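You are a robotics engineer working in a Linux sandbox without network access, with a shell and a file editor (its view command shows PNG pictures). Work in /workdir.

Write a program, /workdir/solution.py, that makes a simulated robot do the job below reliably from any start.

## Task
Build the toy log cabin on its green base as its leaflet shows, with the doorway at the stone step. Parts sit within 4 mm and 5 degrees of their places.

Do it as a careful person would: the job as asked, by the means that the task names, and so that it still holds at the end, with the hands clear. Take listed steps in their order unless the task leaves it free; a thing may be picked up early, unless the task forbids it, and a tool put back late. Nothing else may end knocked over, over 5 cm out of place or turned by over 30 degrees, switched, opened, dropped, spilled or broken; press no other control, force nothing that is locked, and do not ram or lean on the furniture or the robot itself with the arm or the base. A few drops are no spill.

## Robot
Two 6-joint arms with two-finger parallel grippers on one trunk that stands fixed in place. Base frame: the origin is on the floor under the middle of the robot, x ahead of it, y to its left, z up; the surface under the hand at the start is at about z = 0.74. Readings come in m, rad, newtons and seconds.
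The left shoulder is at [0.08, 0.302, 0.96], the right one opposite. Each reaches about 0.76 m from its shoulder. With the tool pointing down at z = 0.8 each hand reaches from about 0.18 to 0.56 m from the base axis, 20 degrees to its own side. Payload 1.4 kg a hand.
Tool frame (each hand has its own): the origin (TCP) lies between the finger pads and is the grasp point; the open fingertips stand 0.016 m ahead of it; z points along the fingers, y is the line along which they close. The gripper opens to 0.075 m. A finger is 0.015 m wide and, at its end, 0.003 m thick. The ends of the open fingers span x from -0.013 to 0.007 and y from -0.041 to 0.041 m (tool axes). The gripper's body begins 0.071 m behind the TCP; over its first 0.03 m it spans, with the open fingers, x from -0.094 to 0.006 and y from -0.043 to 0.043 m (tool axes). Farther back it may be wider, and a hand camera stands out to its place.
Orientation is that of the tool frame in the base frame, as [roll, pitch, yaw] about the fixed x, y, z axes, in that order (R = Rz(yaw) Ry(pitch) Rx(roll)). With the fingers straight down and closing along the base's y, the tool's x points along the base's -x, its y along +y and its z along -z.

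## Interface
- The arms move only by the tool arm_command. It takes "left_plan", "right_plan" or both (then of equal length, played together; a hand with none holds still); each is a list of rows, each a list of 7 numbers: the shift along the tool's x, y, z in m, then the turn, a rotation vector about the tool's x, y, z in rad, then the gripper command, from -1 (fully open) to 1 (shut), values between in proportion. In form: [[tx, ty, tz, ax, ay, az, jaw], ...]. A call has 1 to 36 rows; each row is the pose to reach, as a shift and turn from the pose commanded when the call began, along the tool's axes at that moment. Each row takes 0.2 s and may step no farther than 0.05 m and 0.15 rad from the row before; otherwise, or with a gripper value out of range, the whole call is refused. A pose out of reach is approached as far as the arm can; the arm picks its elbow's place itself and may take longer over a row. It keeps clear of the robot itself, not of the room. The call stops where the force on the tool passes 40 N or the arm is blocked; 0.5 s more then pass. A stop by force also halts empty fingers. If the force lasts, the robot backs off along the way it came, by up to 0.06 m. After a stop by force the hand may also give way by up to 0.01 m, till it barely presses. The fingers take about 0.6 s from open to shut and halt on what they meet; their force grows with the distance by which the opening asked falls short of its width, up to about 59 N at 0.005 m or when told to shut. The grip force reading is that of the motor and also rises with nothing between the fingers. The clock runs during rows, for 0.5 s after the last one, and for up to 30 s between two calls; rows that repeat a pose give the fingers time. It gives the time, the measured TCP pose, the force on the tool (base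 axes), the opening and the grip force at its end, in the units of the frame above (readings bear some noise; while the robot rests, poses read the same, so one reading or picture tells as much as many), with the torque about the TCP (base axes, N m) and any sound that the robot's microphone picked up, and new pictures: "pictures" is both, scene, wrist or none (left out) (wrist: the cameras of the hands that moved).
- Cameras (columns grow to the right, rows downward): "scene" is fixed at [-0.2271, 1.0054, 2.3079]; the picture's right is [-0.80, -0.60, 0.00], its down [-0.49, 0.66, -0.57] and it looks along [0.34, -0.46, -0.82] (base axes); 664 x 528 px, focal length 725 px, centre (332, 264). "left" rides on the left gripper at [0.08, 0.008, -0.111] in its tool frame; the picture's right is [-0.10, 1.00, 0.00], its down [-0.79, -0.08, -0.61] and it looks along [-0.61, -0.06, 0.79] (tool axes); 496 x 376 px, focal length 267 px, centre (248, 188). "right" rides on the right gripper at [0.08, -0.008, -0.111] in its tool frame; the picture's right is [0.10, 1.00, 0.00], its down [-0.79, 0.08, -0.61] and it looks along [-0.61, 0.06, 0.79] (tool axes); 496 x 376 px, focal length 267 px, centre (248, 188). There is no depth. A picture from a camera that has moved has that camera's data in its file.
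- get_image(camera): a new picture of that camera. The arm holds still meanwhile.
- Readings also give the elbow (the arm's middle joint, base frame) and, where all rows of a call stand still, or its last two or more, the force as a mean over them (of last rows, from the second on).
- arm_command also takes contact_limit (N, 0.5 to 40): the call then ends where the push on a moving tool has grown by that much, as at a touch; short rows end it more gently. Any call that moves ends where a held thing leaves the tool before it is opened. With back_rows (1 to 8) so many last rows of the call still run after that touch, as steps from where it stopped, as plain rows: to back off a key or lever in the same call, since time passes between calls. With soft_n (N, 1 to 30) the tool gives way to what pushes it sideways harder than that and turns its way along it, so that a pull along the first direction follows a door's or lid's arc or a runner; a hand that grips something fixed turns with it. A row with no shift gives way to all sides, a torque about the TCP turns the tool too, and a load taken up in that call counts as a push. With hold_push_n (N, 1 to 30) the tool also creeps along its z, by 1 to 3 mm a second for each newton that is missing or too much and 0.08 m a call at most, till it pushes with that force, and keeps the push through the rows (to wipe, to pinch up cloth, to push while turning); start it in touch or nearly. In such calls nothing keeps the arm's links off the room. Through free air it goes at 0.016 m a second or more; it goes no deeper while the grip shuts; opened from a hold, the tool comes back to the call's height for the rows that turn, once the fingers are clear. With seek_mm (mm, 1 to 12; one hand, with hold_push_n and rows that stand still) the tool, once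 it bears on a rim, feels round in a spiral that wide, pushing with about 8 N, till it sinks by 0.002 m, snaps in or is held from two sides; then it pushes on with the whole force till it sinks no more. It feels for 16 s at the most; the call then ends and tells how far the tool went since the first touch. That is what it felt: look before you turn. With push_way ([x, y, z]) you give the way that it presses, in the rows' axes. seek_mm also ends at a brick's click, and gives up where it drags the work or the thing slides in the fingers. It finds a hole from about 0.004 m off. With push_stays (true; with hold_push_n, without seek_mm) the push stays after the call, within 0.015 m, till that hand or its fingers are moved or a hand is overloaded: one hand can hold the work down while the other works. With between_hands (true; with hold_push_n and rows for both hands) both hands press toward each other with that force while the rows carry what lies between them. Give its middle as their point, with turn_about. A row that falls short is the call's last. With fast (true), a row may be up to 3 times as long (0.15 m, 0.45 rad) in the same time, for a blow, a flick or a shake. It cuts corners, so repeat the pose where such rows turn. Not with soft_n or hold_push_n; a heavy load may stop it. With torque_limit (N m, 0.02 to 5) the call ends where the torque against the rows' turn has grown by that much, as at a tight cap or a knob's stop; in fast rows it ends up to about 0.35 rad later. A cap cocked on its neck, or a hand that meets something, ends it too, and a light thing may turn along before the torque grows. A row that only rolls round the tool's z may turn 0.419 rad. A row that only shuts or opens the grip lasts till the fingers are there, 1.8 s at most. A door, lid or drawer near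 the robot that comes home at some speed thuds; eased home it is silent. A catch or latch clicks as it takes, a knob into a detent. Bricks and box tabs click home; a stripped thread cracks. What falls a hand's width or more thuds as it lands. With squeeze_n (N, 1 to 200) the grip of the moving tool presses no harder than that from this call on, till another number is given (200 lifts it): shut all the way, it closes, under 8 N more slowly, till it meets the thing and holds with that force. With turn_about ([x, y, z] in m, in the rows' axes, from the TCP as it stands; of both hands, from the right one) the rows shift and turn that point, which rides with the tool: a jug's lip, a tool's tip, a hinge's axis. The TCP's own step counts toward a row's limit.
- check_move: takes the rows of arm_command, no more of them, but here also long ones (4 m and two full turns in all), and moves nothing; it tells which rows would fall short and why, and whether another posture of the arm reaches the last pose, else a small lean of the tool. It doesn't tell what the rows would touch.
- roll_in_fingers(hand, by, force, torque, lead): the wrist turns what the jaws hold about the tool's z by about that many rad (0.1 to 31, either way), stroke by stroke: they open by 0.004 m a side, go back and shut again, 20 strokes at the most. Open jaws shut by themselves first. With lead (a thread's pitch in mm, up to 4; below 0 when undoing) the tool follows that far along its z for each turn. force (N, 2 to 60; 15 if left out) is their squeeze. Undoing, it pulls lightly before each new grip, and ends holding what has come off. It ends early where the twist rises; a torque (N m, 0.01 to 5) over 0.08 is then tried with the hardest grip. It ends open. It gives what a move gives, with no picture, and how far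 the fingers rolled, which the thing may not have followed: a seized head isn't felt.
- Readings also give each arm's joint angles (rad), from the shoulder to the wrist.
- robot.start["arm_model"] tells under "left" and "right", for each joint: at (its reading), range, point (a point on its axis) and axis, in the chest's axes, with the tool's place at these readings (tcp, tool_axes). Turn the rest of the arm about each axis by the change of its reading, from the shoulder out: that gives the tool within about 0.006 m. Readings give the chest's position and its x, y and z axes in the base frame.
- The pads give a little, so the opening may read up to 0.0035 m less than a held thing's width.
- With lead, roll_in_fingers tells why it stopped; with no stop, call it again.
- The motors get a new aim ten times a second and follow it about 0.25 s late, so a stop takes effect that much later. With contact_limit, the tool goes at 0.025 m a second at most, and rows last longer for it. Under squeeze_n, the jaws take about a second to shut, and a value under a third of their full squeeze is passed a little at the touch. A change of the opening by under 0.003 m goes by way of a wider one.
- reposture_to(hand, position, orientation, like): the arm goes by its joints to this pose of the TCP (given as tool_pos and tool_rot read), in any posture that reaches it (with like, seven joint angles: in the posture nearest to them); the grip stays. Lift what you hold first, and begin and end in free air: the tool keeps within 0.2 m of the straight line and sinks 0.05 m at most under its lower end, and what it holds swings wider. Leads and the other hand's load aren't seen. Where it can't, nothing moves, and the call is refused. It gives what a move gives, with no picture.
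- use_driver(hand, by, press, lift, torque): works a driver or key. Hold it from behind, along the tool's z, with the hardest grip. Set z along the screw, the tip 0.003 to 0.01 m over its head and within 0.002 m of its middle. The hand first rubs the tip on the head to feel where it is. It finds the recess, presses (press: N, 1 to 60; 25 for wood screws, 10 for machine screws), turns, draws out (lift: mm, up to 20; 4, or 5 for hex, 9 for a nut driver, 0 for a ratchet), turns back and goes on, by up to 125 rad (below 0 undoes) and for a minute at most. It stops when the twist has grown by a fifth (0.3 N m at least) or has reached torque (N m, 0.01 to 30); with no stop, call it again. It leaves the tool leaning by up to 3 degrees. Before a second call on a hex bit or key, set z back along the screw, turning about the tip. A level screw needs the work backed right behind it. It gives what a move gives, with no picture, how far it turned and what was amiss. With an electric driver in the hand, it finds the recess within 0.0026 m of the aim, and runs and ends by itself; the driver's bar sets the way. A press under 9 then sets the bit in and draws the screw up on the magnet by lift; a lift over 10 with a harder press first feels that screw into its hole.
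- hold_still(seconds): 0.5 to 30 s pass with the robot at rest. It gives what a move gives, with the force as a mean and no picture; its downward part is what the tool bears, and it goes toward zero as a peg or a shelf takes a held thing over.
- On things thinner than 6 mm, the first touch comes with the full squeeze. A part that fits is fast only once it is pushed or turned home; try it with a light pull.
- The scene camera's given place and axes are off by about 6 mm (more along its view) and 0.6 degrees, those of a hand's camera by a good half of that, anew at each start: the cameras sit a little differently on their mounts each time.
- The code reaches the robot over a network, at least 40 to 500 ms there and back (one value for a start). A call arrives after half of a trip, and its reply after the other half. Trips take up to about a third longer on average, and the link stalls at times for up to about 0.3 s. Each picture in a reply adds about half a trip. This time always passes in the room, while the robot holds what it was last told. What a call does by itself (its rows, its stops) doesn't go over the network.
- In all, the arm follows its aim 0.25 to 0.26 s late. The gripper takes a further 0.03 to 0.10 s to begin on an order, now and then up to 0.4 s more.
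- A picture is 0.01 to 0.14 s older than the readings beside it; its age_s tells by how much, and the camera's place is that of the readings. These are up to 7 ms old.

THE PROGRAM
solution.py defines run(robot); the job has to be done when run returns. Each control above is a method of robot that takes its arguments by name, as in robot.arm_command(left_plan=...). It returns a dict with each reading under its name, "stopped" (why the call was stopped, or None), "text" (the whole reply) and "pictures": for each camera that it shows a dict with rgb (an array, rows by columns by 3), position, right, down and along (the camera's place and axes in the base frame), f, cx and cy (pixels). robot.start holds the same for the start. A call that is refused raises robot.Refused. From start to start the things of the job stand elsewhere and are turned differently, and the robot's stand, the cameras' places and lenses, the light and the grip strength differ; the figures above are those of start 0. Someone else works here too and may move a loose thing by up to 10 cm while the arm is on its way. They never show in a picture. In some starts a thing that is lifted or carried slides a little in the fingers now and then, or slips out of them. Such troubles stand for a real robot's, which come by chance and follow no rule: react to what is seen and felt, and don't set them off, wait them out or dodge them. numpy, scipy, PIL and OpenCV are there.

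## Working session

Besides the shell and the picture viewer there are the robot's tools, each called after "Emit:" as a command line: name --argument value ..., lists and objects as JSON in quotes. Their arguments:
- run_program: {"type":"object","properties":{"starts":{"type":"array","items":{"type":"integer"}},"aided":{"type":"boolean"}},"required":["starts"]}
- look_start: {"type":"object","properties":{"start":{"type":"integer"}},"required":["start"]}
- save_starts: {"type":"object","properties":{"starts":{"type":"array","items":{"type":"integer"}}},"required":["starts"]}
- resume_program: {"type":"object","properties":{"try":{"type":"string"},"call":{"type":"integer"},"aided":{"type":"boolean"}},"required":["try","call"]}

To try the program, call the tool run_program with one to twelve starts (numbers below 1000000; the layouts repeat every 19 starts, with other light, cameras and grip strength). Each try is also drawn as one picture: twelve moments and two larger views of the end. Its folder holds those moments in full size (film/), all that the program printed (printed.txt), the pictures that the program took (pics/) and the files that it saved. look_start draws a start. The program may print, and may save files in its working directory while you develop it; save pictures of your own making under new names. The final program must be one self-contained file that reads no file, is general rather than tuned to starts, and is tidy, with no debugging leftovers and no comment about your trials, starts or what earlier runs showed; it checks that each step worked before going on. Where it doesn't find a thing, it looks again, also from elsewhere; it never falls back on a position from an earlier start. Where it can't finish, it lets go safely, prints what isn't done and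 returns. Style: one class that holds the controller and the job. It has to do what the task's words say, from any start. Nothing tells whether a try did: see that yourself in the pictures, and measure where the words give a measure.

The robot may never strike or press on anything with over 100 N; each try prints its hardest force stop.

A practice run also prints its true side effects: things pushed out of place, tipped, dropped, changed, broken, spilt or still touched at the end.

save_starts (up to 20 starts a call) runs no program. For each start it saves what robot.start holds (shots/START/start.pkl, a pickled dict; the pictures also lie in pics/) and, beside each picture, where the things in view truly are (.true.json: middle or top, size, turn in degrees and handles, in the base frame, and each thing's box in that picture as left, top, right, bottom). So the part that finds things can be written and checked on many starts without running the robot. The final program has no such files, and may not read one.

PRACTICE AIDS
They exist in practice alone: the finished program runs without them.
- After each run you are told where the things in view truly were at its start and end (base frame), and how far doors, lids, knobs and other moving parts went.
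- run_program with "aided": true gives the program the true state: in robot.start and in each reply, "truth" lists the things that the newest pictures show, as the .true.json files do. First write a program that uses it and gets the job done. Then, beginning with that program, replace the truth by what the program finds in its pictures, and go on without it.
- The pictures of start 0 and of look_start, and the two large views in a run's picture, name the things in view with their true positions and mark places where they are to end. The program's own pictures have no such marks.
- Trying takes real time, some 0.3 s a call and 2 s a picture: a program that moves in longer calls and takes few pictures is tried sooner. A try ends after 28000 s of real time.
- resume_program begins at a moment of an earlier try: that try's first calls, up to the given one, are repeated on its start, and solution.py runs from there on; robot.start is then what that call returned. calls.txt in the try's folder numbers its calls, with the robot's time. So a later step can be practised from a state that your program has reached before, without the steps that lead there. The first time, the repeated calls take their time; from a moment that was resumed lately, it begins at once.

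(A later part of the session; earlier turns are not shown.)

```bash
cd /workdir && cat src/f_look.py src/g_move.py
```

```text
    def observe(self, arm, picture, focus=None):
        """Brings all that is known into line with a picture; the part in focus gets more care."""
        view = make_view(picture, arm.cast)
        hidden = self.hidden(view, arm)
        if self.base is None and not self.find_base(view, arm, hidden):
            return
        self.cov[arm.slot, arm.slot][-6:, -6:] += np.diag(DRIFT / 5) ** 2
        if arm.held:
            self.refresh(arm.held)
        areas = {part: (self.outline(view, arm, part) & ~hidden).sum() for part in self.things()}
        bodies = [arm.hand] + [part for part in areas if areas[part] > 40]
        trust = np.array([arm.held is None] + [True] * (len(bodies) - 1), float)
        prior = self.mean
        landmark = max((part for part in areas if part.parent is None), key=areas.get)
        if areas[landmark] > 300:
            self.take_hint(view, arm, landmark, hidden)
        quality, cov = self.match(view, arm, bodies, trust, (10, 6, 3, 2), prior)
        absent = np.array([0] + [self.absence(view, arm, body, hidden) for body in bodies[1:]])
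        self.note('fit', [(b.kind, round(q, 2), round(a, 2)) for b, q, a in zip(bodies, quality, absent)])  # DEV
        loose = np.array([body in self.loose() for body in bodies])
        cabin = np.array([self.base in (body, body.parent) for body in bodies])
        astray = areas[self.base] > 4000 and quality[cabin].max() < 0.4
        gone = ((absent > 0.2) & (quality < 0.7)) | (loose & (quality < 0.5)) | (cabin & astray)
        if gone.any():
            self.mean, trust = prior, trust * ~gone
            quality, cov = self.match(view, arm, bodies, trust, (10, 6, 3, 2), prior)
        self.cov = cov
        for body, share, lack in zip(bodies, quality, absent):
            body.support = share * (lack < 0.2 or share > 0.7)
        if astray:
            self.refit(view, arm, bodies, trust, self.base, hidden)
        self.base.lost = astray and self.base.support < 0.4
        if focus in bodies and focus.support < focus.expected:
            self.refit(view, arm, bodies, trust, focus, hidden)
            focus.expected = np.clip(focus.support - 0.1, 0.5, 0.7)
        for part in self.loose():
            if part in bodies and part.support < 0.7 and self.absence(view, arm, part, hidden) > 0.2:
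                self.forget(part)
        if arm.held is None:
            self.discover(view, arm, hidden)

    def refresh(self, part):
        """Each picture shows a held part alike, so only a clear shift is kept from the last one."""
        shift = self.mean[part.slot]
        self.reset(part, part.parent, moved(part.anchor, shift - np.clip(shift, -part.play, part.play)), part.play)

    def forget(self, part):
        """Strikes a part off the list, and makes the table round its last place worth a look."""
        self.note('forget', part.kind)  # DEV
        self.parts.remove(part)
        self.rouse(0.1 + 2 * (norm(CELLS[:, :2] - self.place(part)[:2, 3], axis=1) < 0.15))

    def rouse(self, interest):
        self.interest += interest * IN_REACH
        for arm in self.arms:
            arm.views = None

    def loose(self, kind=None):
        return [part for part in self.parts if part.parent is None and kind in (None, part.kind)]

    def things(self):
        return [self.base, *self.parts] if self.base else []

    def absence(self, view, arm, body, hidden):
        """The share of a body's outline in which the ground shows."""
        labels = view.labels[grown(self.outline(view, arm, body), -1) & ~hidden]
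        return ((labels == TABLE) | ((labels == GREEN) & (body is not self.base))).sum() / (len(labels) + 30)

    def shift_by_colour(self, view, arm, body, hidden, steps):
        """The place in the camera's frame, near the known one, where a body covers its colour best."""
        others = [self.outline(view, arm, part) for part in self.parts if part is not body]
        worth = colour_worth(view, body.solid.colour, np.any([hidden, *others], 0))
        return climb(view, worth, body.solid.bulk, self.relate(arm.camera, [body])[0][0], steps)[1]

    def take_hint(self, view, arm, body, hidden):
        """Where the camera's place is too unsure for edges, starts from a body's patch of colour."""
        (place,), effect = self.relate(arm.camera, [body])
        doubt = effect @ self.cov @ effect.T
        if np.sqrt(np.trace(doubt[:3, :3])) * view.focal / norm(place[:3, 3]) < 6:
            return
        steps = np.diag(spread(8, 8, 6, 2, 2, 3))[range(6) if body is self.base else [0, 1]]
        found = self.shift_by_colour(view, arm, body, hidden, steps)
        sigma = spread(2, 2, 2, 1.5, 1.5, 1) if body is self.base else spread(2, 2, 9, 9, 9, 9)
        miss, cov = twist_to(place, found), self.cov
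        if miss @ inv(doubt + np.diag(sigma ** 2)) @ miss < 36:
            self.assume(arm.camera, body, found, sigma)
        self.cov = cov

    def refit(self, view, arm, bodies, trust, part, hidden):
        """Fits a part afresh from several starts, and keeps the best fit if it is clearly better."""
        index = bodies.index(part)
        trust = np.where(np.arange(len(bodies)) == index, 1, trust)
        ways = [0, 1, 5]
        if part is self.base:
            sigma = spread(16, 16, 0.1, 0.05, 0.05, 6)
        elif part is arm.held:
            sigma, ways = np.where(part.sliding, 4, 2) * part.play, np.flatnonzero(part.sliding)
        else:
            sigma = spread(4, 2, 4, 4, 6, 3) if part.parent else spread(5, 5, 0.2, 1, 0.2, 5)
        found = self.shift_by_colour(view, arm, part, hidden, np.diag(sigma)[ways])
        now = self.local(part)
        starts = [inv(self.place(part.parent)) @ self.place(arm.camera) @ found, now]
        starts += [now @ pose((x * MM, 0, z * MM)) for x, z in ((-5, 0), (5, 0), (0, 5), (-14, 0), (14, 0))]
        mean, cov = self.mean, self.cov
        best = (max(part.support + 0.1, 0.45), mean, cov, part.anchor)
        for count, start in enumerate(starts[:7 if part.parent else 4]):
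            if best[0] > 0.85 or (count > 2 and part.support > 0.6):
                break
            self.mean, self.cov = mean.copy(), cov.copy()
            self.reset(part, part.parent, start, sigma)
            quality, fitted = self.match(view, arm, bodies, trust, (6, 3, 2), self.mean)
            self.note('refit', part.kind, round(quality[index], 2), twist_to(now, self.local(part)) / UNIT)  # DEV
            if quality[index] > best[0] and self.absence(view, arm, part, hidden) < 0.25:
                best, part.support = (quality[index], self.mean, fitted, start), quality[index]
        _, self.mean, self.cov, part.anchor = best

    def find_base(self, view, arm, hidden):
        if ((view.labels == GREEN) & ~hidden).sum() < 8000:
            return False
        camera = self.place(arm.camera)
        misfit, place = recognise_base(view, camera, hidden)
        self.note('base', round(misfit, 2))  # DEV
        step = silhouette(view, shape(SHAPES['base'].pieces[1:2]), place)
        if misfit < 0.15 and (step & ~hidden & (view.labels > GREEN)).sum() > max(200, 0.6 * step.sum()):
            self.base = self.new_frame(None, level(camera @ place, TABLE_Z), spread(40, 40, 0.1, 0.05, 0.05, 10),
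                                       kind='base', solid=SHAPES['base'], support=1, lost=False)
        return self.base is not None

    def discover(self, view, arm, hidden):
        """Adds the loose parts that show whole and are not known well, and maps the free table."""
        sure = [part for part in self.things() if part is self.base or part.parent or part.support > 0.8]
        known = grown(np.any([self.outline(view, arm, part) for part in sure], 0), 3)
        cut = hidden.copy()
        cut[[0, -1]] = cut[:, [0, -1]] = True
        camera, ground_shows = self.place(arm.camera), known | (view.labels == TABLE)
        odd = np.zeros_like(cut)
        for colours, kinds in (([WOOD, BROWN, RED], KINDS[:-1]), ([GREY], KINDS[-1:])):
            patches = grown(grown(np.isin(view.labels, colours) & ~known & ~hidden, -1), 1)
            blobs = cv2.connectedComponents(patches.astype(np.uint8))[1]
            for index in np.flatnonzero(np.bincount(blobs.ravel())[1:] > 120) + 1:
                blob = blobs == index
                ring = grown(blob, 5) & ~grown(blob, 2) & ~cut
                if not ring.any() or ground_shows[ring].mean() < 0.7:
                    continue
                corners = ground(view, camera, np.argwhere(blob)[::20, ::-1], TABLE_Z)
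                if norm(corners - camera[:3, 3], axis=1).max() < 2.4 * (camera[2, 3] - TABLE_Z):
                    odd |= blob & (GREY not in colours and norm(np.ptp(corners, axis=0)) < 0.25)
                    if not (grown(blob, 3) & cut).any():
                        self.add_part(view, arm, *recognise(view, camera, blob, known, kinds))
        known = grown(np.any([self.outline(view, arm, part) for part in self.things()], 0), 4)
        self.map_table(view, camera, cut, known, grown(odd & ~known, -3))

    def add_part(self, view, arm, score, kind, place):
        """Takes a guess for a part if its edges bear it out better than those of a part known there."""
        if score < 0.7:
            return
        mean, cov = self.mean, self.cov
        part = self.new_frame(None, place, spread(8, 8, 0.2, 1, 0.2, 8), kind=kind, solid=SHAPES[kind],
                              seat=None, seated=False, handy=False, moves=0, failures=defaultdict(float))
        (_, part.support), self.cov = self.match(view, arm, [arm.hand, part], np.arange(2), (5, 3, 2), self.mean)
        middle = np.array([[(*place[:3, 3], 0)]])
        rivals = [other for other in self.loose() if room_between(middle, [(other.solid, self.place(other))]) < 0.003]
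        self.note('new', kind, round(score, 2), round(part.support, 2), len(rivals))  # DEV
        if part.support < max([0.7] + [other.support + 0.05 for other in rivals]):
            self.mean, self.cov = mean, cov
        elif [other.kind for other in rivals] == [kind]:
            same = rivals[0]
            turns = part.solid.symmetries
            turn = turns[np.trace(inv(self.place(same)) @ self.place(part) @ turns, axis1=1, axis2=2).argmax()]
            self.reset(same, part, turn, np.zeros(6))
            self.hand_over(same, None)
            same.support, self.mean, self.cov = part.support, self.mean[:-6], self.cov[:-6, :-6]
        else:
            self.parts = [other for other in self.parts if other not in rivals] + [part]

    def map_table(self, view, camera, cut, known, odd):
        """Notes where the table shows. Round odd patches, which no known part explains, interest grows."""
        points = carry(inv(camera), CELLS)
        x, y = np.clip(project(view, points), 0, view.size - 1).astype(int).T
        seen = ~cut[y, x] & (norm(points, axis=1) < 2.5 * (camera[2, 3] - TABLE_Z))
        self.table += np.where(view.labels[y, x] == TABLE, 1, -0.3 * ~known[y, x]) * seen
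        round_odd = grown((seen & odd[y, x]).reshape(len(CELL_X), -1), 7).ravel()
        self.interest = np.where(round_odd, 3, self.interest * np.where(seen, 0.08, 1))

    # Moving. Paths are planned in true joint angles.

    def solve(self, arm, hands):
        """The true joint angles that bring the hand to these poses, and whether they do."""
        return inverse(arm.chain, inv(self.local(arm.parent)) @ hands @ inv(self.local(arm.hand)))

    def hand_at(self, arm, angles):
        return self.local(arm.parent) @ forward(arm.chain, angles)[0] @ self.local(arm.hand)

    def reading_for(self, arm, angles, lag):
        return angles - self.errors(arm, angles - self.errors(arm, angles, lag)[0], lag)[0]

    def take_readings(self, arm, angles):
        turn, arm.angles = angles - arm.angles, angles
        arm.lag = np.clip(arm.lag + turn / PLAY, -1, 1)
        kept, drift = np.exp(-norm(turn) / 0.4), slice(arm.slot.stop - 6, arm.slot.stop)
        self.mean[drift] *= kept
        self.cov[drift] *= kept
        self.cov[:, drift] *= kept
        self.cov[drift, drift] += np.diag(DRIFT ** 2) * (1 - kept ** 2)

    def send(self, arm, commands, opening=None, **options):
        """Plays joint commands as rows; a new opening comes with the last. Gives the last reply.

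        Rows count from the pose last commanded. A call that is cut short leaves that pose unknown,
        so it is then set anew.
        """
        for first in range(0, len(commands), 36):
            tools = forward(arm.chain, np.array([arm.command, *commands[first:first + 36]]))[0]
            rows = np.c_[twist_to(tools[0], tools[1:]), np.full(len(tools) - 1, 1 - 2 * arm.opening / OPEN)]
            last = first + 36 >= len(commands)
            if last and opening is not None:
                arm.opening, rows[-1, 6] = opening, 1 - 2 * opening / OPEN
            reply = self.robot.arm_command(**{arm.name + '_plan': rows.tolist()}, **(options if last else {}))
            arm.command = commands[first:first + 36][-1]
            if reply['stopped'] or 'out of reach' in reply['text']:
                self.note('STOP', reply['stopped'], [l for l in reply['text'].split('\n') if 'reach' in l])  # DEV
                return {**self.reanchor(arm, reply), 'stopped': True}
        return reply

    def reanchor(self, arm, reply):
        arm.command = joint_readings(arm.chain, reply, arm.name)
        with suppress(self.robot.Refused):
            reply = self.robot.reposture_to(hand=arm.name, position=reply[arm.name + '_tool_pos'],
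                                            orientation=reply[arm.name + '_tool_rot'],
                                            like=reply[arm.name + '_joint angles'])
        return reply

    def read(self, reply):
        for arm in self.arms:
            arm.width = reply[arm.name + '_width']
            self.take_readings(arm, joint_readings(arm.chain, reply, arm.name))

    def drive(self, arm, path, step=STRIDE, look=True, focus=None, free=True):
        """Moves through joint angles, making up for friction and backlash, and then looks.

        Joints that are to stay get a command in the middle of their dead band, where they don't creep.
        """
        commands, corners = [arm.command], []
        here, lag, way = self.true_angles(arm), arm.lag, np.zeros(6)
        for there in path:
            way = np.where(abs(there - here) > 1e-4, np.sign(there - here), way)
            lag = np.where(way, way, lag)
            lead = way * (dead_band(arm.chain, there) + np.where(way > 0, *arm.push)) - SAG
            if step < STRIDE:
                commands += joint_steps(arm.chain, commands[-1], self.reading_for(arm, here, lag) + lead, STRIDE)
            corners.append(self.reading_for(arm, there, lag))
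            commands += joint_steps(arm.chain, commands[-1], corners[-1] + lead, step)
            here = there
        rest = max(2 - len(commands), min(1 + look, len(commands) // 4))
        reply = self.send(arm, commands[1:] + commands[-1:] * rest, **({'pictures': 'wrist'} if look else {}))
        for corner in corners[:-1] if not reply['stopped'] else ():
            self.take_readings(arm, corner)
        self.read(reply)
        miss = (arm.angles - corners[-1]) * abs(way)
        self.note('drive', len(commands) - 1 + rest, way.astype(int), miss * 1000, reply['stopped'] or '')  # DEV
        if step == STRIDE or reply['stopped']:
            arm.push = arm.push / 2
        elif free:
            arm.push = np.clip(arm.push - 0.5 * miss * way * np.array([way > 0, way < 0]), -0.005, 0.01)
        if arm.held and arm.width < max(arm.held.grip.width / 2, arm.held.grip.width - 0.006):
            raise Slipped
        if look:
            pictures = reply.get('pictures') or self.robot.get_image(camera=arm.name)['pictures']
            self.observe(arm, pictures[arm.name], focus)
        return not reply['stopped']

    def relax(self, arm, **options):
        self.drive(arm, [self.true_angles(arm)], CREEP, **options)

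    def set_fingers(self, arm, opening):
        slack = joint_steps(arm.chain, arm.command, arm.angles - SAG, STRIDE) or [arm.command]
        self.read(self.send(arm, slack + slack[-1:], opening, squeeze_n=SQUEEZE))

    def joint_twists(self, arm, frame):
        """A frame's twist for each joint's turn, as columns."""
        return adjoint(inv(self.place(frame)) @ self.place(arm)) @ forward(arm.chain, self.true_angles(arm))[1]

    def nudge(self, arm, frame, goal, gauge, caution):
        """Brings a frame nearer to a goal, by those joints that do more good than their jitter harms."""
        in_tool = inv(self.place(arm)) @ self.place(frame)
        used = np.array(list(product((0, 1), repeat=6)))[:, None]
        there = np.tile(self.true_angles(arm), (len(used), 1))
        for _ in range(2):
            tools, twists, _ = forward(arm.chain, there)
            miss = gauge @ twist_to(self.local(arm.parent) @ tools @ in_tool, goal)[..., None]
            effects = gauge @ adjoint(inv(in_tool)) @ twists * used
            rows = np.swapaxes(effects, 1, 2)
            turns = np.linalg.solve(rows @ effects + 100 * np.eye(6), rows @ miss)
            turns = np.clip(there + turns[..., 0], *(arm.chain.limits + [-0.03, 0.03]).T) - there
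            there = there + turns
        left = miss - effects @ turns[..., None]
        best = ((left ** 2).sum((1, 2)) + caution * ((effects * JITTER) ** 2).sum((1, 2))).argmin()
        return best > 0 and self.drive(arm, [there[best]], CREEP, look=False)

    def misfit(self, frame, goal, gauge):
        """How far a frame is from a goal. A gauge turns a twist into shares of what is allowed."""
        self.note('miss', twist_to(self.place(frame), goal) / UNIT, (gauge @ twist_to(self.place(frame), goal)))  # DEV
        return abs(gauge @ twist_to(self.place(frame), goal)).max()

    def settle(self, arm, frame, goal, gauge, tries):
        """Nudges a frame to a goal by the arm's readings alone. Says whether the arm has moved."""
        for done in range(tries):
            if self.misfit(frame, goal, gauge) < 1 + done / 15:
                return done > 0
            if not self.nudge(arm, frame, goal, gauge, 0.25 if done < tries - 2 else 1):
                return done > 0
        return True

    def steer(self, arm, frame, goal, gauge, focus):
        """Settles and looks till a frame is seen at its goal, which is asked for anew after each look.

        Gives the misfit that is left.
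        """
        for done in range(3):
            if self.misfit(frame, goal(), gauge) < 1.2 + done / 8 or self.apart(frame, goal()):
                break
            if not self.settle(arm, frame, goal(), gauge, 7):
                break
            self.relax(arm, focus=focus)
        return self.misfit(frame, goal(), gauge)

    def apart(self, frame, goal):
        """Whether a frame is too far from a goal to be nudged there."""
        return (abs(twist_to(self.place(frame), goal)) > spread(40, 40, 40, 20, 20, 20)).any()

    def hand_cloud(self, arm, opening):
        """The balls that stand for a hand and what it holds."""
        held = [carry_balls(self.local(arm.held), part_balls(arm.held.solid))] if arm.held else []
        return np.vstack([hand_balls(round(opening, 3)), *held])

    def obstacles(self, skip=None, seat=None):
        """What stands on the table now, or what will stand there when a seat's turn has come."""
        things = [part for part in self.things() if part is not skip and part.parent in (None, self.base)]
        built = []
        if seat:
            turn = self.seats.index(seat)
            wanted = [later.kind for later in self.seats[turn + 1:]] + ['base']
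            things = [part for part in things if part.kind in wanted and part.parent is None]
            built = [(SHAPES[done.kind], self.place(self.base) @ done.place) for done in self.seats[:turn]]
        return [(part.solid, self.place(part)) for part in things] + built

    def room(self, arm, angles, opening, obstacles, loaded=True):
        """How much room an arm has at each of these postures; the fingers may come closest."""
        hands, wrist = self.hand_at(arm, angles), forward(arm.chain, angles)[2][..., 3:5, :]
        wrist = np.concatenate([carry(self.local(arm.parent), wrist), np.full((len(angles), 2, 1), 0.05)], -1)
        cloud = self.hand_cloud(arm, opening) if loaded else hand_balls(opening)
        balls = np.concatenate([carry_balls(hands, cloud), wrist], 1)
        gaps = np.minimum(room_between(balls, obstacles), room_between(balls, self.fixtures) - 0.004)
        y, z, radius = np.moveaxis(balls[..., 1:], -1, 0)
        gaps = np.minimum(gaps, np.minimum(y - self.sides[0], self.sides[1] - y) - radius)
        gaps = np.minimum(gaps, np.minimum(y * arm.side + 0.27, z - TABLE_Z + 0.02 * (radius == 0)) - radius)
        return (gaps - 0.006 * (radius > 0)).min(1)

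    def has_room(self, arm, hand, skip=None):
        """Whether a hand pose is in reach and clear of all but one part."""
        angles = self.solve(arm, hand[None])[0]
        return (norm(twist_to(self.hand_at(arm, angles[0]), hand)[:3]) < 0.004
                and self.room(arm, angles, max(arm.opening, arm.width), self.obstacles(skip))[0] > -0.002)

    def travel(self, arm, hand, **options):
        """Takes the hand to a pose by the lowest path that keeps well over all that stands on the table."""
        for other in self.arms:
            if other is not arm and not other.parked:
                self.park(other)
        arm.parked = False
        opening, obstacles = max(arm.opening, arm.width), self.obstacles()
        goal = self.solve(arm, hand)[0]
        ends = self.hand_at(arm, np.array([self.true_angles(arm), goal]))
        x, y, z, radius = np.moveaxis(carry_balls(ends, self.hand_cloud(arm, opening)), -1, 0)
        near = norm(ends[0, :2, 3] - ends[1, :2, 3]) < 0.03 and norm(twist_to(*ends)[3:]) < 0.3
        floor = ends[:, 2, 3].max() if near else TABLE_Z + 0.064 + (ends[:, 2, 3] - z.min(1)).max()
        _, side, top = SHAPES['robot'].high
        under = (z - radius < top) & (abs(y) - radius < side)
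        ends[:, 0, 3] += np.maximum(0, (SHAPES['robot'].high[0] + 0.015 + radius - x) * under).max(1)
        routes = []
        for pull, height in product((0, 0.06, 0.14), floor + np.arange(0, 0.17, 0.02)):
            tops = ends.copy()
            tops[:, 2, 3] = np.maximum(ends[:, 2, 3], height)
            vias = self.hand_at(arm, np.linspace(*self.solve(arm, tops)[0], 4))
            vias[:, 2, 3] = np.linspace(*tops[:, 2, 3], 4)
            vias[:, 0, 3] -= np.clip(vias[:, 0, 3] - 0.42, 0, pull)
            path = self.solve(arm, np.concatenate([ends[:1], tops[:1], vias, tops[1:], ends[1:]]))[0]
            rooms = self.room(arm, np.linspace(path[1:-2], path[2:-1], 7).reshape(-1, 6), opening, obstacles)
            routes.append((np.maximum((0.008 if near else 0.016) - rooms, 0).sum(), path))
            if routes[-1][0] == 0:
                break
        path = np.vstack([min(routes, key=lambda route: route[0])[1], goal])
        self.note('travel', len(routes), round(min(route[0] for route in routes) * 1000))  # DEV
        for i in reversed(range(len(path) - 1)):
            path[i] = np.where(abs(path[i] - path[i + 1]) < 0.01, path[i + 1], path[i])
        return self.drive(arm, path, **options)

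    def park(self, arm):
        arm.parked = True
        self.travel(arm, hand_pose((0.26, arm.side * 0.36, 0.96), 10 * arm.side), look=False)
        arm.parked = True
```

```bash
cd /workdir && cat src/h_survey.py src/i_plan.py src/j_work.py src/z_run.py
```

```text
    # Finding the parts.

    def best_view(self, interest):
        """The arm and hand pose whose picture would show most of the cells of interest."""
        cells = np.arange(len(CELLS)).reshape(len(CELL_X), -1)[::4, ::4].ravel()
        x, y, yaw, lean = np.array(list(product((0.25, 0.33, 0.41, 0.49), np.arange(-0.06, 0.5, 0.08),
                                                range(-90, 91, 30), (-10, 5, 20, 35)))).T
        views = []
        for arm in self.arms:
            hands = hand_pose(np.c_[x, y * arm.side, 0.955 + lean * MM], yaw * arm.side, lean)
            if arm.views is None:
                angles, reached = self.solve(arm, hands)
                arm.views = 1.0 * (reached & (self.room(arm, angles, OPEN, self.obstacles()) > 0.02))
            usable = np.flatnonzero(arm.views)
            hands = hands[usable]
            points = carry(inv(hands @ self.local(arm.camera)), CELLS[cells])
            right, down = np.moveaxis(points[..., :2] / np.maximum(points[..., 2:], 0.01), -1, 0)
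            worth = np.clip((0.85 - abs(right)) * 5, 0, 1) * np.clip((0.27 - abs(down + 0.39)) * 8, 0, 1)
            scores = worth * np.clip((0.55 - norm(points, axis=-1)) * 6, 0, 1) @ interest[cells]
            scores *= (0.8 if arm.parked else 1) * (1 - 0.3 * norm(hands[:, :3, 3] - self.place(arm.hand)[:3, 3], axis=1))
            scores *= arm.views[usable]
            views.append((scores.max(), arm, hands[scores.argmax()], usable[scores.argmax()]))
        score, arm, hand, best = max(views, key=lambda view: view[0])
        arm.views[(np.hypot(x - x[best], y - y[best]) < 0.09) & (yaw == yaw[best])] *= 0.5
        return score, arm, hand

    def look_at(self, arm, point, yaw, lean, distance, focus=None):
        """Looks at a point from a given side, if there is room for that."""
        hand = hand_pose((0, 0, 0), yaw * arm.side, lean)
        hand[:3, 3] = point - carry(hand @ self.local(arm.camera), np.array([[0, -0.3, 0.95]]) * distance)[0]
        hand[2, 3] = max(hand[2, 3], point[2] + 0.1)
        angles = self.solve(arm, hand)[0]
        if self.room(arm, angles[None], OPEN, self.obstacles())[0] > 0.015:
            arm.opening = OPEN
            self.travel(arm, self.hand_at(arm, angles), focus=focus)

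    def search(self, enough=np.inf):
        """Looks where there is most to see, till all parts are known and no view is worth enough."""
        for _ in range(30):
            kinds = [part.kind for part in self.parts]
            missing = any(kinds.count(kind) < sum(seat.kind == kind for seat in SEATS) for kind in KINDS)
            if not missing and enough == np.inf:
                return
            score, arm, hand = self.best_view(self.interest)
            self.note('survey', round(score), len(kinds))  # DEV
            if score < (1 if missing else enough):
                return
            arm.opening = OPEN
            self.travel(arm, hand)

    def survey(self):
        """Looks round till the base, the leaflet and all parts are known."""
        for arm in self.arms:
            self.fit_fingers(arm, self.robot.start['pictures'][arm.name])
        spots = [(0.41, 0.02), (0.5, -0.05), (0.32, 0.05), (0.42, -0.12), (0.45, 0.15)]
        for arm, yaw, spot in product(self.arms, (-10, -70), spots):
            if self.base is None:
                self.look_at(arm, np.array([*spot, TABLE_Z]), yaw, 10, 0.35)
        if self.base is None:
            raise GiveUp('the base was not found')
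        for arm in sorted(self.arms, key=lambda arm: arm.parked):
            for side in ((-80, 5, 0.28), (15, 15, 0.28)):
                self.look_at(arm, self.place(self.base)[:3, 3] + 0.02 * UP, *side)
        self.search(40)
        self.map_room()
        self.seats = sorted(SEATS, key=lambda seat: (seat.step, -(self.place(self.base) @ seat.place)[0, 3]))

    def map_room(self):
        """Takes the leaflet's place and the table's sides from the map."""
        score, place = leaflet_place(self.table)
        if score > 0.4:
            self.fixtures[1] = (SHAPES['leaflet'], place)
        free = (self.table > 0).reshape(len(CELL_X), -1).sum(0) > 20
        self.sides = CELL_Y[free][[0, -1]]
        self.note('room', round(score, 2), place[:2, 3], round(np.arctan2(place[1, 0], place[0, 0]) / DEG), self.sides)  # DEV

    # Planning.

    def rate(self, arm, part, places, obstacles, among, picking=False):
        """The cost of some of the grips on a part, at each of these places and in each of its turns."""
        tools, entries, rises, openings, swings = (
            grip_values(part.kind, name) for name in ('tool', 'entry', 'rise', 'opening', 'swings'))
        places = (places[:, None] @ part.solid.symmetries)[:, :, None]
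        costs = np.zeros((*places.shape[:2], len(tools))) + np.where(among, 0, np.inf)
        if picking:
            chosen = np.isfinite(costs) & swings
            swung = carry_balls((places @ entries @ inv(tools))[chosen], part_balls(part.solid))
            costs[chosen] = np.where(room_between(swung, obstacles + self.fixtures).min(1) > 0, 0, np.inf)
            tools = entries
        low = places @ tools
        for hands in (low, pose(way_out(low) * (rises[:, None] + 0.01)) @ low):
            angles, chosen = np.zeros((*costs.shape, 6)), np.isfinite(costs)
            angles[chosen], reached = self.solve(arm, hands[chosen])
            costs[chosen] += np.where(reached, (np.maximum(0.9 - angles[chosen, 2], 0) / 0.4) ** 2, np.inf)
            for opening in np.unique(openings[np.isfinite(costs).any((0, 1))]):
                chosen = np.isfinite(costs) & (openings == opening)
                room = self.room(arm, angles[chosen], opening, obstacles, loaded=False)
                costs[chosen] += np.where(room > MM, (np.maximum(0.006 - room, 0) / 0.003) ** 2, np.inf)
        return costs

    def rate_pick(self, arm, part, among, seat=None):
        """The cost of the grips on a part where it lies, now or when a seat's turn has come."""
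        costs = self.rate(arm, part, self.place(part)[None], self.obstacles(part, seat), among, picking=True)[0]
        return costs + grip_values(part.kind, 'cost') + part.failures[arm]

    def rate_put(self, arm, part, seat, among):
        goal = self.place(self.base) @ seat.place
        costs = self.rate(arm, part, goal[None], self.obstacles(part, seat), among)[0]
        return costs + 2 * self.setbacks[seat, arm]

    def best_move(self, arm, part, here, there, **target):
        """The cheapest way to take a part to a seat or a spot, given the costs of the grips at both ends."""
        costs = here[:, None] + there
        first, second, index = np.unravel_index(costs.argmin(), costs.shape)
        turn, grip = part.solid.symmetries[first], Record(**vars(grips_for(part.kind)[index]))
        grip.tool, grip.entry = turn @ grip.tool, turn @ grip.entry
        choice = np.full(here.shape, False)
        choice[first, index] = True
        return Record(cost=costs.min(), arm=arm, part=part, grip=grip, choice=choice,
                      turn=part.solid.symmetries[second] @ inv(turn), **target)

    def free_spots(self, part):
        """Places on the table, in reach of an arm, where a part has room all round."""
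        x, y, yaw = np.array(list(product(np.arange(0.27, 0.6, 0.04), np.arange(-0.4, 0.45, 0.04),
                                          range(0, 180, 30)))).T
        spots = pose(np.c_[x, y, 0 * x + TABLE_Z - part.solid.low[2]]) @ turned('z', yaw)
        balls = carry_balls(spots, part_balls(part.solid))
        room = room_between(balls, self.obstacles(part) + self.fixtures).min(1)
        cells = ((balls[..., :2] - CELLS[0, :2]) / CELL).round().astype(int)
        free = grown(self.table.reshape(len(CELL_X), -1) >= 0, -4)[cells[..., 0], cells[..., 1]].all(1)
        chosen = np.flatnonzero(free & (room > 0.012) & (np.hypot(x - 0.06, abs(y) - 0.3) < 0.52))
        return spots[self.random.permutation(chosen)[:150]]

    def relays(self, part, seat, picks):
        """Moves that set a part down on a free spot; their cost includes the way on to its seat."""
        def cheapest(costs):
            return np.isfinite(costs.min(0)) & (costs.min(0) <= np.sort(costs.min(0))[9])

        spots, onward, moves = self.free_spots(part), [], []
        for arm in self.arms:
            puts = self.rate_put(arm, part, seat, ~grip_values(part.kind, 'swings')) + grip_values(part.kind, 'cost')
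            costs = self.rate(arm, part, spots, self.obstacles(part, seat), cheapest(puts))
            onward.append((costs + puts.min(0)).min((1, 2)))
        for arm, here in picks.items():
            costs = self.rate(arm, part, spots, self.obstacles(part), cheapest(here))
            for spot, there, rest in zip(spots, costs, np.min(onward, 0)):
                moves.append(self.best_move(arm, part, here, there + 3 + min(rest, 40), seat=None, spot=spot))
        return moves

    def plan(self, seat, parts, straight=True):
        """The best move toward a seat: straight there if that is allowed, or first to a spot."""
        moves = []
        for limit in (4, np.inf):
            among = grip_values(seat.kind, 'cost') < limit
            picks = {part: {arm: self.rate_pick(arm, part, among) for arm in self.arms} for part in parts}
            for arm in self.arms if straight else ():
                puts = self.rate_put(arm, parts[0], seat, among)
                moves += [self.best_move(arm, part, picks[part][arm], puts, seat=seat) for part in parts]
            if any(move.cost < 7 for move in moves):
                break
        else:
            part = min(parts, key=lambda part: np.min(list(picks[part].values())))
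            moves += self.relays(part, seat, picks[part])
        return cheapest_of(moves)

    def last_seat(self, part):
        return [seat for seat in self.seats if seat.kind == part.kind][-1]

    def is_endangered(self, part):
        """Whether the growing cabin will make a loose part much harder to pick up than it is now."""
        def ease(limit, seat=None):
            return min(self.rate_pick(arm, part, grip_values(part.kind, 'cost') < limit, seat).min()
                       for arm in self.arms)

        part.handy = part.handy or part.moves > 0 or ease(3, self.last_seat(part)) < 5
        return not part.handy and ease(np.inf, self.last_seat(part)) > ease(np.inf) + 4

    def next_move(self, seat):
        """What to do for an open seat: clear what lies on it, save parts from being walled in, or fill it."""
        for part in sorted((part for part in self.parts if part.seat), key=lambda part: -part.seat.step):
            if part.seat.step > seat.step:
                return self.plan(part.seat, [part], straight=False)
        for part in self.loose():
            if part.kind != seat.kind and self.is_endangered(part):
                move = self.plan(self.last_seat(part), [part], straight=False)
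                if move:
                    return move
        parts = [part for part in self.parts if part.seat is seat] or self.loose(seat.kind)
        move = self.plan(seat, parts)
        balls = np.array([carry_balls(self.place(part), part_balls(part.solid)) for part in parts])
        gaps = {part: room_between(balls, [(part.solid, self.place(part))]).min()
                for part in self.loose() if part not in parts}
        for part in sorted(gaps, key=gaps.get):
            if move is None and gaps[part] < 0.04:
                move = self.plan(self.last_seat(part), [part], straight=False)
        return move

    def seat_place(self, seat):
        """A seat's pose on the base, shifted with the parts that it rests on."""
        points, shifts = carry(seat.place, seat.bearings), np.zeros(seat.bearings.shape)
        for below in self.parts:
            if below.seat and below.seat.step < seat.step:
                inside = np.max([depth_in(hull, carry(inv(below.due), points)) for hull in below.solid.hulls], 0)
                shifts[inside > -MM] = (carry(self.local(below) @ inv(below.due), points) - points)[inside > -MM]
        shifts -= np.clip(shifts, -seat.slack, seat.slack)
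        span = points[-1] - points[0]
        yaw = np.cross(span, shifts[-1] - shifts[0])[2] / (span @ span + 1e-9)
        return pose(points.mean(0) + shifts.mean(0), yaw * UP) @ pose(-points.mean(0)) @ seat.place

    # Handling the parts.

    def pick(self, arm, part, grip):
        """Grips a part and lifts it. Gives up if the part is not as it was seen before."""
        def above(height):
            return lambda: pose(way_out(self.place(part) @ grip.entry) * height) @ self.place(part) @ grip.entry

        def in_place():
            return part in self.parts and part.support > 0.5 and self.has_room(arm, above(0)(), part)

        arm.opening, part.support, part.expected = grip.opening, 0, 0.7
        self.travel(arm, above(grip.rise + 0.015)(), focus=part)
        rough = np.diag(1 / spread(7, 4, 7, 3, 3, 3))
        if not (in_place() and self.steer(arm, arm.hand, above(grip.rise + 0.013), rough, part) < 1.8 and in_place()):
            return False
        fine = np.diag(1 / spread(2.5, 2, 1.5, 2, 2.5, 2))
        self.settle(arm, arm.hand, above(0)(), fine, 5)
        if self.misfit(arm.hand, above(0)(), fine) > 2:
            return False
        self.hand_over(part, arm.hand)
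        arm.held, part.seat, part.seated, part.grip = part, None, False, grip
        self.set_fingers(arm, 0)
        self.note('gripped', round(arm.width / MM, 1), 'of', grip.width / MM)  # DEV
        if not max(grip.width / 2, grip.width - 0.005) < arm.width < grip.width + 0.003:
            self.let_go(arm, None)
            self.back_off(arm, way_out(self.place(arm.hand)), grip.rise + 0.015, part)
            return False

        # The pads square the part up; along them it stays as it was seen, and there it may slide.
        across = abs(grip.tool[:2, 1]).argmax()
        part.sliding = np.array([across == 1, across == 0, True, across == 0 or grip.rounded, across == 1, False])
        part.play = np.where(part.sliding, spread(1, 1, 0.6, 1.2, 1, 1), spread(0.4, 0.4, 0.4, 0.6, 0.6, 0.6))
        seen = twist_to(inv(grip.entry), self.local(part))
        self.reset(part, arm.hand, moved(inv(grip.tool), seen * part.sliding), part.play)
        part.expected = 0.7
        self.back_off(arm, self.place(part)[:3, 2], 0.035, part)
        return True

    def back_off(self, arm, way, distance, focus=None):
        hands = pose(np.outer((0.3, 1), way * distance)) @ self.place(arm.hand)
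        self.drive(arm, self.solve(arm, hands)[0], 2 * CREEP, focus=focus)

    def let_go(self, arm, parent):
        part, arm.held = arm.held, None
        self.hand_over(part, parent)
        part.expected = 0.7
        self.set_fingers(arm, min(part.grip.opening, part.grip.width + 0.012))

    def press(self, arm, part, height):
        """Lowers a held part by the shoulder alone, a little firmer each time, till it is this low."""
        for firmness in (0.001, 0.003, 0.005):
            place = self.place(part)
            if place[2, 3] > height:
                rise = place[2, :3] @ self.joint_twists(arm, part)[:3, 1]
                turn = SHOULDER * (height - firmness - place[2, 3]) / rise
                self.drive(arm, [self.true_angles(arm) + turn], CREEP, look=False, free=False)

    def lower(self, arm, part, goal, stages, tolerance):
        """Lines a held part up so that the shoulder's arc leads it past each rim, and lowers it."""
        upright = adjoint(inv(level(goal(), goal()[2, 3])) @ goal())
        for hover, rim, depth in stages:
            arc = self.joint_twists(arm, part)[:, 1]
            arc /= (upright @ arc)[2]
            shear = np.eye(6) - np.outer(upright @ arc - np.eye(6)[2], np.eye(6)[2])
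            if self.steer(arm, part, lambda: moved(pose(rim * UP) @ goal(), arc * (hover - rim)),
                          shear @ upright / tolerance[:, None], part) > 4:
                break
            self.press(arm, part, goal()[2, 3] + depth)
            self.loosen(self.base, spread(0.3, 0.3, 0, 0, 0, 0.1))
            self.relax(arm, focus=part)
            self.note('lower', twist_to(goal(), self.place(part)) / UNIT, round(part.support, 2))  # DEV
            if self.place(part)[2, 3] > goal()[2, 3] + depth + MM:
                break
            tolerance = tolerance * [1, 2, 1, 1, 1, 2]

    def put(self, move):
        """Sets a held part into its seat, or down on a spot of the table. Lets go once it is down."""
        arm, part, seat = move.arm, move.part, move.seat
        stages, bearings = (seat.stages, seat.bearings) if seat else (np.array([(8, 0, 0.8)]) * MM, np.zeros((1, 3)))
        tolerance = FINE[part.kind] * (1 if seat else [4, 4, 2, 1.5, 1.5, 4])

        def goal(aside=np.zeros(6)):
            return moved((self.place(self.base) @ self.seat_place(seat) if seat else move.spot) @ move.turn, aside)

        def hover():
            return pose((stages[0, 0] + 0.01) * UP) @ goal()

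        for attempt in range(6):
            if attempt == 0 or self.apart(part, hover()):
                hand = hover() @ inv(self.local(part))
                if attempt and not self.has_room(arm, hand):
                    return False
                self.travel(arm, hand, focus=part)
            if seat and (self.base.lost or part.support < 0.35):
                return False
            aside = self.random.uniform(-1, 1, 6) * tolerance * [1, 1, 0, 0, 0, 1] * np.clip(attempt / 2 - 0.5, 0, 1.5)
            self.lower(arm, part, lambda: goal(aside), stages, tolerance)
            miss = carry(self.place(part), bearings) - carry(goal(), bearings)
            if miss[:, 2].max() < (0.0036 if attempt else 0.0026) and (not seat or abs(miss).max() < 0.005):
                self.release(move, goal())
                return True
            self.back_off(arm, UP, max(hover()[2, 3] - 0.008 - self.place(part)[2, 3], 0.003), part)
        return False

    def release(self, move, goal):
        """Opens the fingers, draws them back, and sees where the part has come to rest."""
        arm, part, seat = move.arm, move.part, move.seat
        self.let_go(arm, self.base if seat else None)
        part.moves, part.failures = part.moves + 1, defaultdict(float)
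        if seat:
            part.seat, part.due = seat, seat.place @ move.turn
            self.reset(part, self.base, self.seat_place(seat) @ move.turn, np.zeros(6))
            self.doubt(self.neighbours(seat))
        else:
            self.reset(part, None, level(self.place(part), goal[2, 3]), spread(2, 2, 0.2, 1, 0.2, 2))
        self.back_off(arm, way_out(self.place(arm.hand)), part.grip.rise + 0.012, part)

    def set_aside(self, move):
        """Frees the hand of a part that would not go down where it was meant to."""
        for _ in range(2):
            picks = {move.arm: np.where(move.choice, 0, np.inf)}
            aside = cheapest_of(self.relays(move.part, move.seat or self.last_seat(move.part), picks))
            if aside and self.put(aside):
                return
        raise GiveUp(f'a {move.part.kind} could not be set down')

    # Checking the cabin.

    def neighbours(self, seat):
        """The parts to check once a seat is filled: its step's when that is whole, at the end the roof's too."""
        step = [other for other in self.seats if other.step == seat.step]
        seats = self.seats[-3:] if seat is self.seats[-1] else step if seat is step[-1] else [seat]
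        return [part for part in self.parts if part.seat in seats]

    def doubt(self, parts):
        for part in parts:
            self.loosen(part, KNOCK)
            part.support = 0

    def is_seated(self, part):
        """Whether a part lies in its seat. If so, the filter is told that it lies flat there."""
        seat = part.seat
        rest = self.seat_place(seat) @ inv(seat.place) @ part.due
        heights = (carry(inv(rest) @ self.local(part), seat.bearings) - seat.bearings)[:, 2]
        miss = twist_to(part.due, self.local(part))
        self.note('seated', part.kind, miss / UNIT, heights / MM, round(part.support, 2))  # DEV
        if heights.max() > 0.0027 or norm(miss[:3]) > 0.0037 or norm(miss[3:]) > 4.5 * DEG:
            return False
        self.assume(self.base, part, rest, spread(5, 5, 0.3, 0.7, 0.3 if len(heights) > 1 else 1, 5))
        return True

    def inspect(self, arm, parts):
        """Looks from more sides at each part that does not show well in its seat."""
        for part in parts:
            part.seated = part.support > 0.6 and self.is_seated(part)
        for part in parts:
            shown = 0
            for yaw in (-60, 10, -110):
                if not part.seated and shown < 2:
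                    self.doubt([part])
                    part.expected = 0.7
                    self.look_at(arm, self.place(part)[:3, 3], yaw, 10, 0.2, part)
                    part.seated, shown = part.support > 0.5 and self.is_seated(part), shown + (part.support > 0.5)
            if not (part.seated or shown):
                self.forget(part)

    # The job.

    def open_seats(self):
        return [seat for seat in self.seats if not any(part.seat is seat and part.seated for part in self.parts)]

    def carry_out(self, move):
        arm, part, seat = move.arm, move.part, move.seat
        self.note('plan', part.kind, arm.name, round(move.cost, 1), self.place(part)[:2, 3], move.grip.label, 'seat %d' % self.seats.index(seat) if seat else move.spot[:2, 3])  # DEV
        try:
            if not self.pick(arm, part, move.grip):
                part.failures[arm] += 2 * move.choice
            elif self.put(move):
                self.inspect(arm, self.neighbours(seat) if seat else [])
            else:
                self.set_aside(move)
                self.setbacks[seat, arm] += 1
                below = [other for other in self.parts if other.seat and seat and other.seat.step == seat.step - 1]
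                self.doubt(below)
                self.inspect(arm, below)
        except Slipped:
            self.note('SLIPPED')  # DEV
            self.let_go(arm, None)
            self.forget(part)
            self.back_off(arm, UP, 0.04)

    def build(self):
        tries = Counter()
        while self.open_seats():
            seat = self.open_seats()[0]
            self.checkpoint(seat)  # DEV
            tries[seat] += 1
            if tries[seat] > 12:
                raise GiveUp(f'a {seat.kind} could not be seated')
            self.search()
            if self.loose(seat.kind) or any(part.seat is seat for part in self.parts):
                move = self.next_move(seat)
                if move is None:
                    raise GiveUp(f'no {seat.kind} is in reach')
                self.carry_out(move)
            else:
                tries[seat] += 4
                self.rouse(1)

    def clear_hands(self):
        """Lowers what a hand still holds till it rests, lets go, and takes both hands away."""
        for arm in self.arms:
            if arm.held:
                with suppress(Slipped):
                    self.press(arm, arm.held, self.place(arm.held)[2, 3] - 0.02)
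                self.let_go(arm, None)
                self.back_off(arm, UP, 0.05)
        for arm in sorted(self.arms, key=lambda arm: arm.parked):
            self.park(arm)

    def run(self):
        try:
            if self.base is not None:  # DEV
                self.survey = lambda: None  # DEV
            self.survey()
            self.build()
        except (GiveUp, self.robot.Refused) as reason:
            print(f'Not finished: {reason}. Not in place:', ', '.join(seat.kind for seat in self.open_seats()))
        with suppress(self.robot.Refused):
            self.clear_hands()


def run(robot):
    CabinBuilder(robot).run()
```

```bash
cd /workdir && cat src/dev.py load.py build.sh drift.py off0.py; ls; ls runs
```

```text
# ---- development hooks ----
import io, os, pickle, time, traceback, types
UNIT = spread(1, 1, 1, 1, 1, 1)
np.set_printoptions(precision=1, suppress=True, linewidth=200)


def draw(rgb, s, k=2):
    im = cv2.resize(rgb[..., ::-1].astype(np.uint8), None, fx=k, fy=k, interpolation=cv2.INTER_CUBIC)
    for p, f, c in zip(s.pixels, s.found, s.edges.coloured):
        cv2.circle(im, tuple(((p * k - .5) * 8).astype(int).tolist()), 6, ((0, 255, 0) if c else (255, 255, 0)) if f else ((0, 0, 255) if c else (255, 0, 255)), -1, cv2.LINE_AA, 3)
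    return im


class Saver(pickle.Pickler):
    def persistent_id(self, o):
        if o is Record: return ('R',)
        if isinstance(o, Record):
            for k, v in SHAPES.items():
                if o is v: return ('S', k)
            for i, v in enumerate(SEATS):
                if o is v: return ('T', i)


class Loader(pickle.Unpickler):
    def persistent_load(self, p):
        return {'R': lambda: Record, 'S': lambda: SHAPES[p[1]], 'T': lambda: SEATS[p[1]], 'B': lambda: SHAPES['robot'], 'U': lambda: SHAPES['unseen']}[p[0]]()


class Spy:
    def __init__(s, robot): s.r, s.start, s.Refused, s.calls, s.last, s.log = robot, robot.start, robot.Refused, 0, robot.start, []
    def __getattr__(s, name):
        def call(**kw):
            r = getattr(s.r, name)(**kw); s.calls += 1
            if name != 'check_move': s.last = r
            s.log.append((s.calls, name, kw, {k: v for k, v in r.items() if k not in ('pictures',)}))
            return r
        return call


class Dev(CabinBuilder):
    n = 0; lines = None; saving = True; quiet = True
    def note(self, *a):
        def f(x):
            if isinstance(x, list) and x and isinstance(x[0], tuple): return ' '.join('%s:%s%s' % (y[0][:3], y[1], '/%s' % y[2] if y[2] > .03 else '') for y in x)
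            if isinstance(x, np.ndarray) and x.shape == (2,): return str(x.round(3).tolist())
            return str(x)
        line = 'c%d p%d ' % (getattr(self.robot, 'calls', 0), self.n) + ' '.join(map(f, a))
        if self.lines is not None: self.lines.append(line)
        if not self.quiet: print(line)
    def state(self):
        return {k: (v.astype(np.float32) if k in ('table', 'interest') else v) for k, v in vars(self).items() if k not in ('robot', 'shown', 'first', 'last_view', 'lines', 'quiet', 'saving', 'survey')}
    def dump(self, name, *more):
        with open(name, 'wb') as f: Saver(f).dump((self.state(), *more))
    def checkpoint(self, seat):
        if self.saving: self.dump('st/seat%02d_c%d.pkl' % (self.seats.index(seat), self.robot.calls))
    def match(self, *a):
        r = super().match(*a)
        if getattr(self, 'first', None) is None: self.first = self.shown
        return r
    def observe(self, arm, picture, focus=None):
        self.n += 1; self.first = None
        if self.saving:
            p = dict(picture); p['rgb'] = cv2.imencode('.png', p['rgb'])[1]
            self.dump('st/%03d.pkl' % self.n, arm, p, focus)
        before = self.place(arm.hand); t = time.process_time()
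        super().observe(arm, picture, focus)
        self.note('seen', arm.name, '%.1fs' % (time.process_time() - t), twist_to(before, self.place(arm.hand)) / UNIT, *(['held', twist_to(arm.held.anchor, self.local(arm.held)) / UNIT] if arm.held else []))
        if self.saving and self.first is not None: cv2.imwrite('st/%03d.jpg' % self.n, draw(picture['rgb'], self.first)[:560])


def restore(path, robot=None):
    with open(path, 'rb') as f: state, *more = Loader(f).load()
    b = Dev.__new__(Dev); vars(b).update(state); b.robot = robot
    return b, *more


def run(robot):
    os.makedirs('st', exist_ok=True)
    spy = Spy(robot)
    if RESUME:
        b = restore(RESUME, spy)[0]; spy.calls = int(RESUME.split('_c')[-1][:-4])
    else: b = Dev(spy)
    b.lines = []; t = time.time()
    try: b.run()
    except Exception: print(traceback.format_exc()[-1500:])
    finally:
        open('log.txt', 'w').write('\n'.join(b.lines) + '\n'); b.dump('end.pkl'); pickle.dump(spy.log, open('calls.pkl', 'wb'))
        print('pictures', b.n, 'calls', spy.calls, 'clock', spy.last['clock'], 'real', round(time.time() - t), 'parts', len(b.parts))
import glob,pickle,time,sys
_src=''.join(open(f).read() for f in sorted(glob.glob('/workdir/src/[a-z]_*.py'))+['/workdir/src/dev.py'])
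open('/tmp/prog.py','w').write(_src)
exec(compile(_src,'/tmp/prog.py','exec'))
from mont import mont
Dev.saving=False; Dev.quiet=False
PAL=np.array([(200,120,60),(0,200,0),(0,200,255),(0,70,150),(0,0,255),(128,128,128)],np.uint8)
def rundir(n): return '/workdir/runs/'+n if '_' in str(n) else glob.glob('/workdir/runs/%03d_*'%int(n))[0]
def picture(run,n):
    b,arm,p,focus=restore(rundir(run)+'/st/%03d.pkl'%n); p['rgb']=cv2.imdecode(p['rgb'],1); b.n-=1; return b,arm,p,focus
def crop(run,n,box,k,gamma=0.6):
    b,arm,p,f=picture(run,n); x0,y0,x1,y1=box
    im=(255*(p['rgb'][y0:y1,x0:x1,::-1]/255.)**gamma).astype(np.uint8)
    return cv2.resize(im,None,fx=k,fy=k,interpolation=cv2.INTER_CUBIC)
#!/bin/bash
# build.sh dev [resume-state] | final
cd /workdir
if [ "$1" = final ]; then cat src/[a-z]_*.py | grep -v '# DEV$' > solution.py
else (cat src/[a-z]_*.py src/dev.py; echo "RESUME = '$2'"; cat src/extra.py 2>/dev/null) > solution.py; fi
python3 -m py_compile solution.py && wc -l solution.py
from load import *
import re
def drift(run):
    d=rundir(run); files=sorted(glob.glob(d+'/st/seat*.pkl'),key=lambda f:int(f.split('_c')[-1][:-4]))+[d+'/end.pkl']
    last={}
    for f in files: last[f.split('/')[-1][:6]]=f
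    for f in last.values():
        b=restore(f)[0]; row=[]
        for s in b.seats:
            for p in b.parts:
                if p.seat is s and p.parent is b.base:
                    e=(b.local(p)[:3,3]-s.place[:3,3])/MM; row.append('%s%+.1f%+.1f'%(p.kind[0],e[0],e[1]))
        if len(row) in (3,5,8,10,12,14,15,16,17,18) or 'end' in f: print(f.split('/')[-1][:6],' '.join(row))
    B=b.place(b.base); print('left shoulder dir',unit(carry(inv(B),np.array([[.08,.3,.74]]))[0,:2]),'right',unit(carry(inv(B),np.array([[.08,-.3,.74]]))[0,:2]))
for r in sys.argv[1:]: print(r); drift(r)
from load import *
def offsets(run,side):
    d=rundir(run); c=pickle.load(open(d+'/calls.pkl','rb')); b=restore(d+'/end.pkl')[0]
    arm=b.arms[side]; name=arm.name
    b0=restore(d+'/st/001.pkl')[0]
    start=pickle.load(open('shots/%d/start.pkl'%int(d.split('start')[-1]),'rb'))
    q=joint_readings(arm.chain,start,name); T=forward(arm.chain,q)[0]; out=[]
    for n,f,kw,r in c:
        if f=='arm_command' and name+'_plan' in kw:
            T=moved(T,kw[name+'_plan'][-1][:6])
            if r['stopped'] or 'out of reach' in r['text']: T=forward(arm.chain,joint_readings(arm.chain,r,name))[0]
            q=joint_readings(arm.chain,r,name); raw=np.array(r[name+'_joint angles'])[JOINTS]
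            qc=q.copy()
            for _ in range(4):
                t,J,_=forward(arm.chain,qc); qc=qc+np.linalg.solve(J,twist_to(t,T))
            out.append((n,q,(q-raw)*1e3,(qc-q)*1e3,len(kw[name+'_plan'])))
    return out
if __name__=='__main__':
    for n,q,a,e,k in offsets(sys.argv[1],int(sys.argv[2])):
        if int(sys.argv[3])<=n<=int(sys.argv[4]): print(n,k,np.array2string(q,precision=2),a,e)
P_new.pkl
__pycache__
a1.py
a2.py
a3.py
a4.py
a5.py
a6.py
a7.py
a8.py
b9.pkl
build.sh
c3.pkl
c5.pkl
c9.pkl
cal0.py
cal1.py
cal2.py
cal3.py
cal4.py
cal5.py
col0.py
col1.py
col2.py
cols.npy
d1.py
d2.py
d3.py
drift.py
e1.py
e2.py
e3.py
e4.py
err0.py
err1.py
exp_lib.py
f.pkl
kin.py
lay.pkl
lay0.py
lay1.py
layouts.pkl
load.py
m1.py
mont.py
off0.py
pics
pl0.py
ref0.py
ref1.py
ref2.py
ref3.py
runs
scams.pkl
shots
solution.py
src
src_012
src_013
start0
t0.py
t1.py
t2.py
t3.py
t4.py
tm.py
top0.py
top1.py
v
vis0.py
z1.py
002_start6
003_start10
004_start10
005_start9
006_start9
007_start13
008_start5
009_start5
010_start5
011_start5
012_start3
012_start5
013_start1
013_start3
013_start6
013_start8
```

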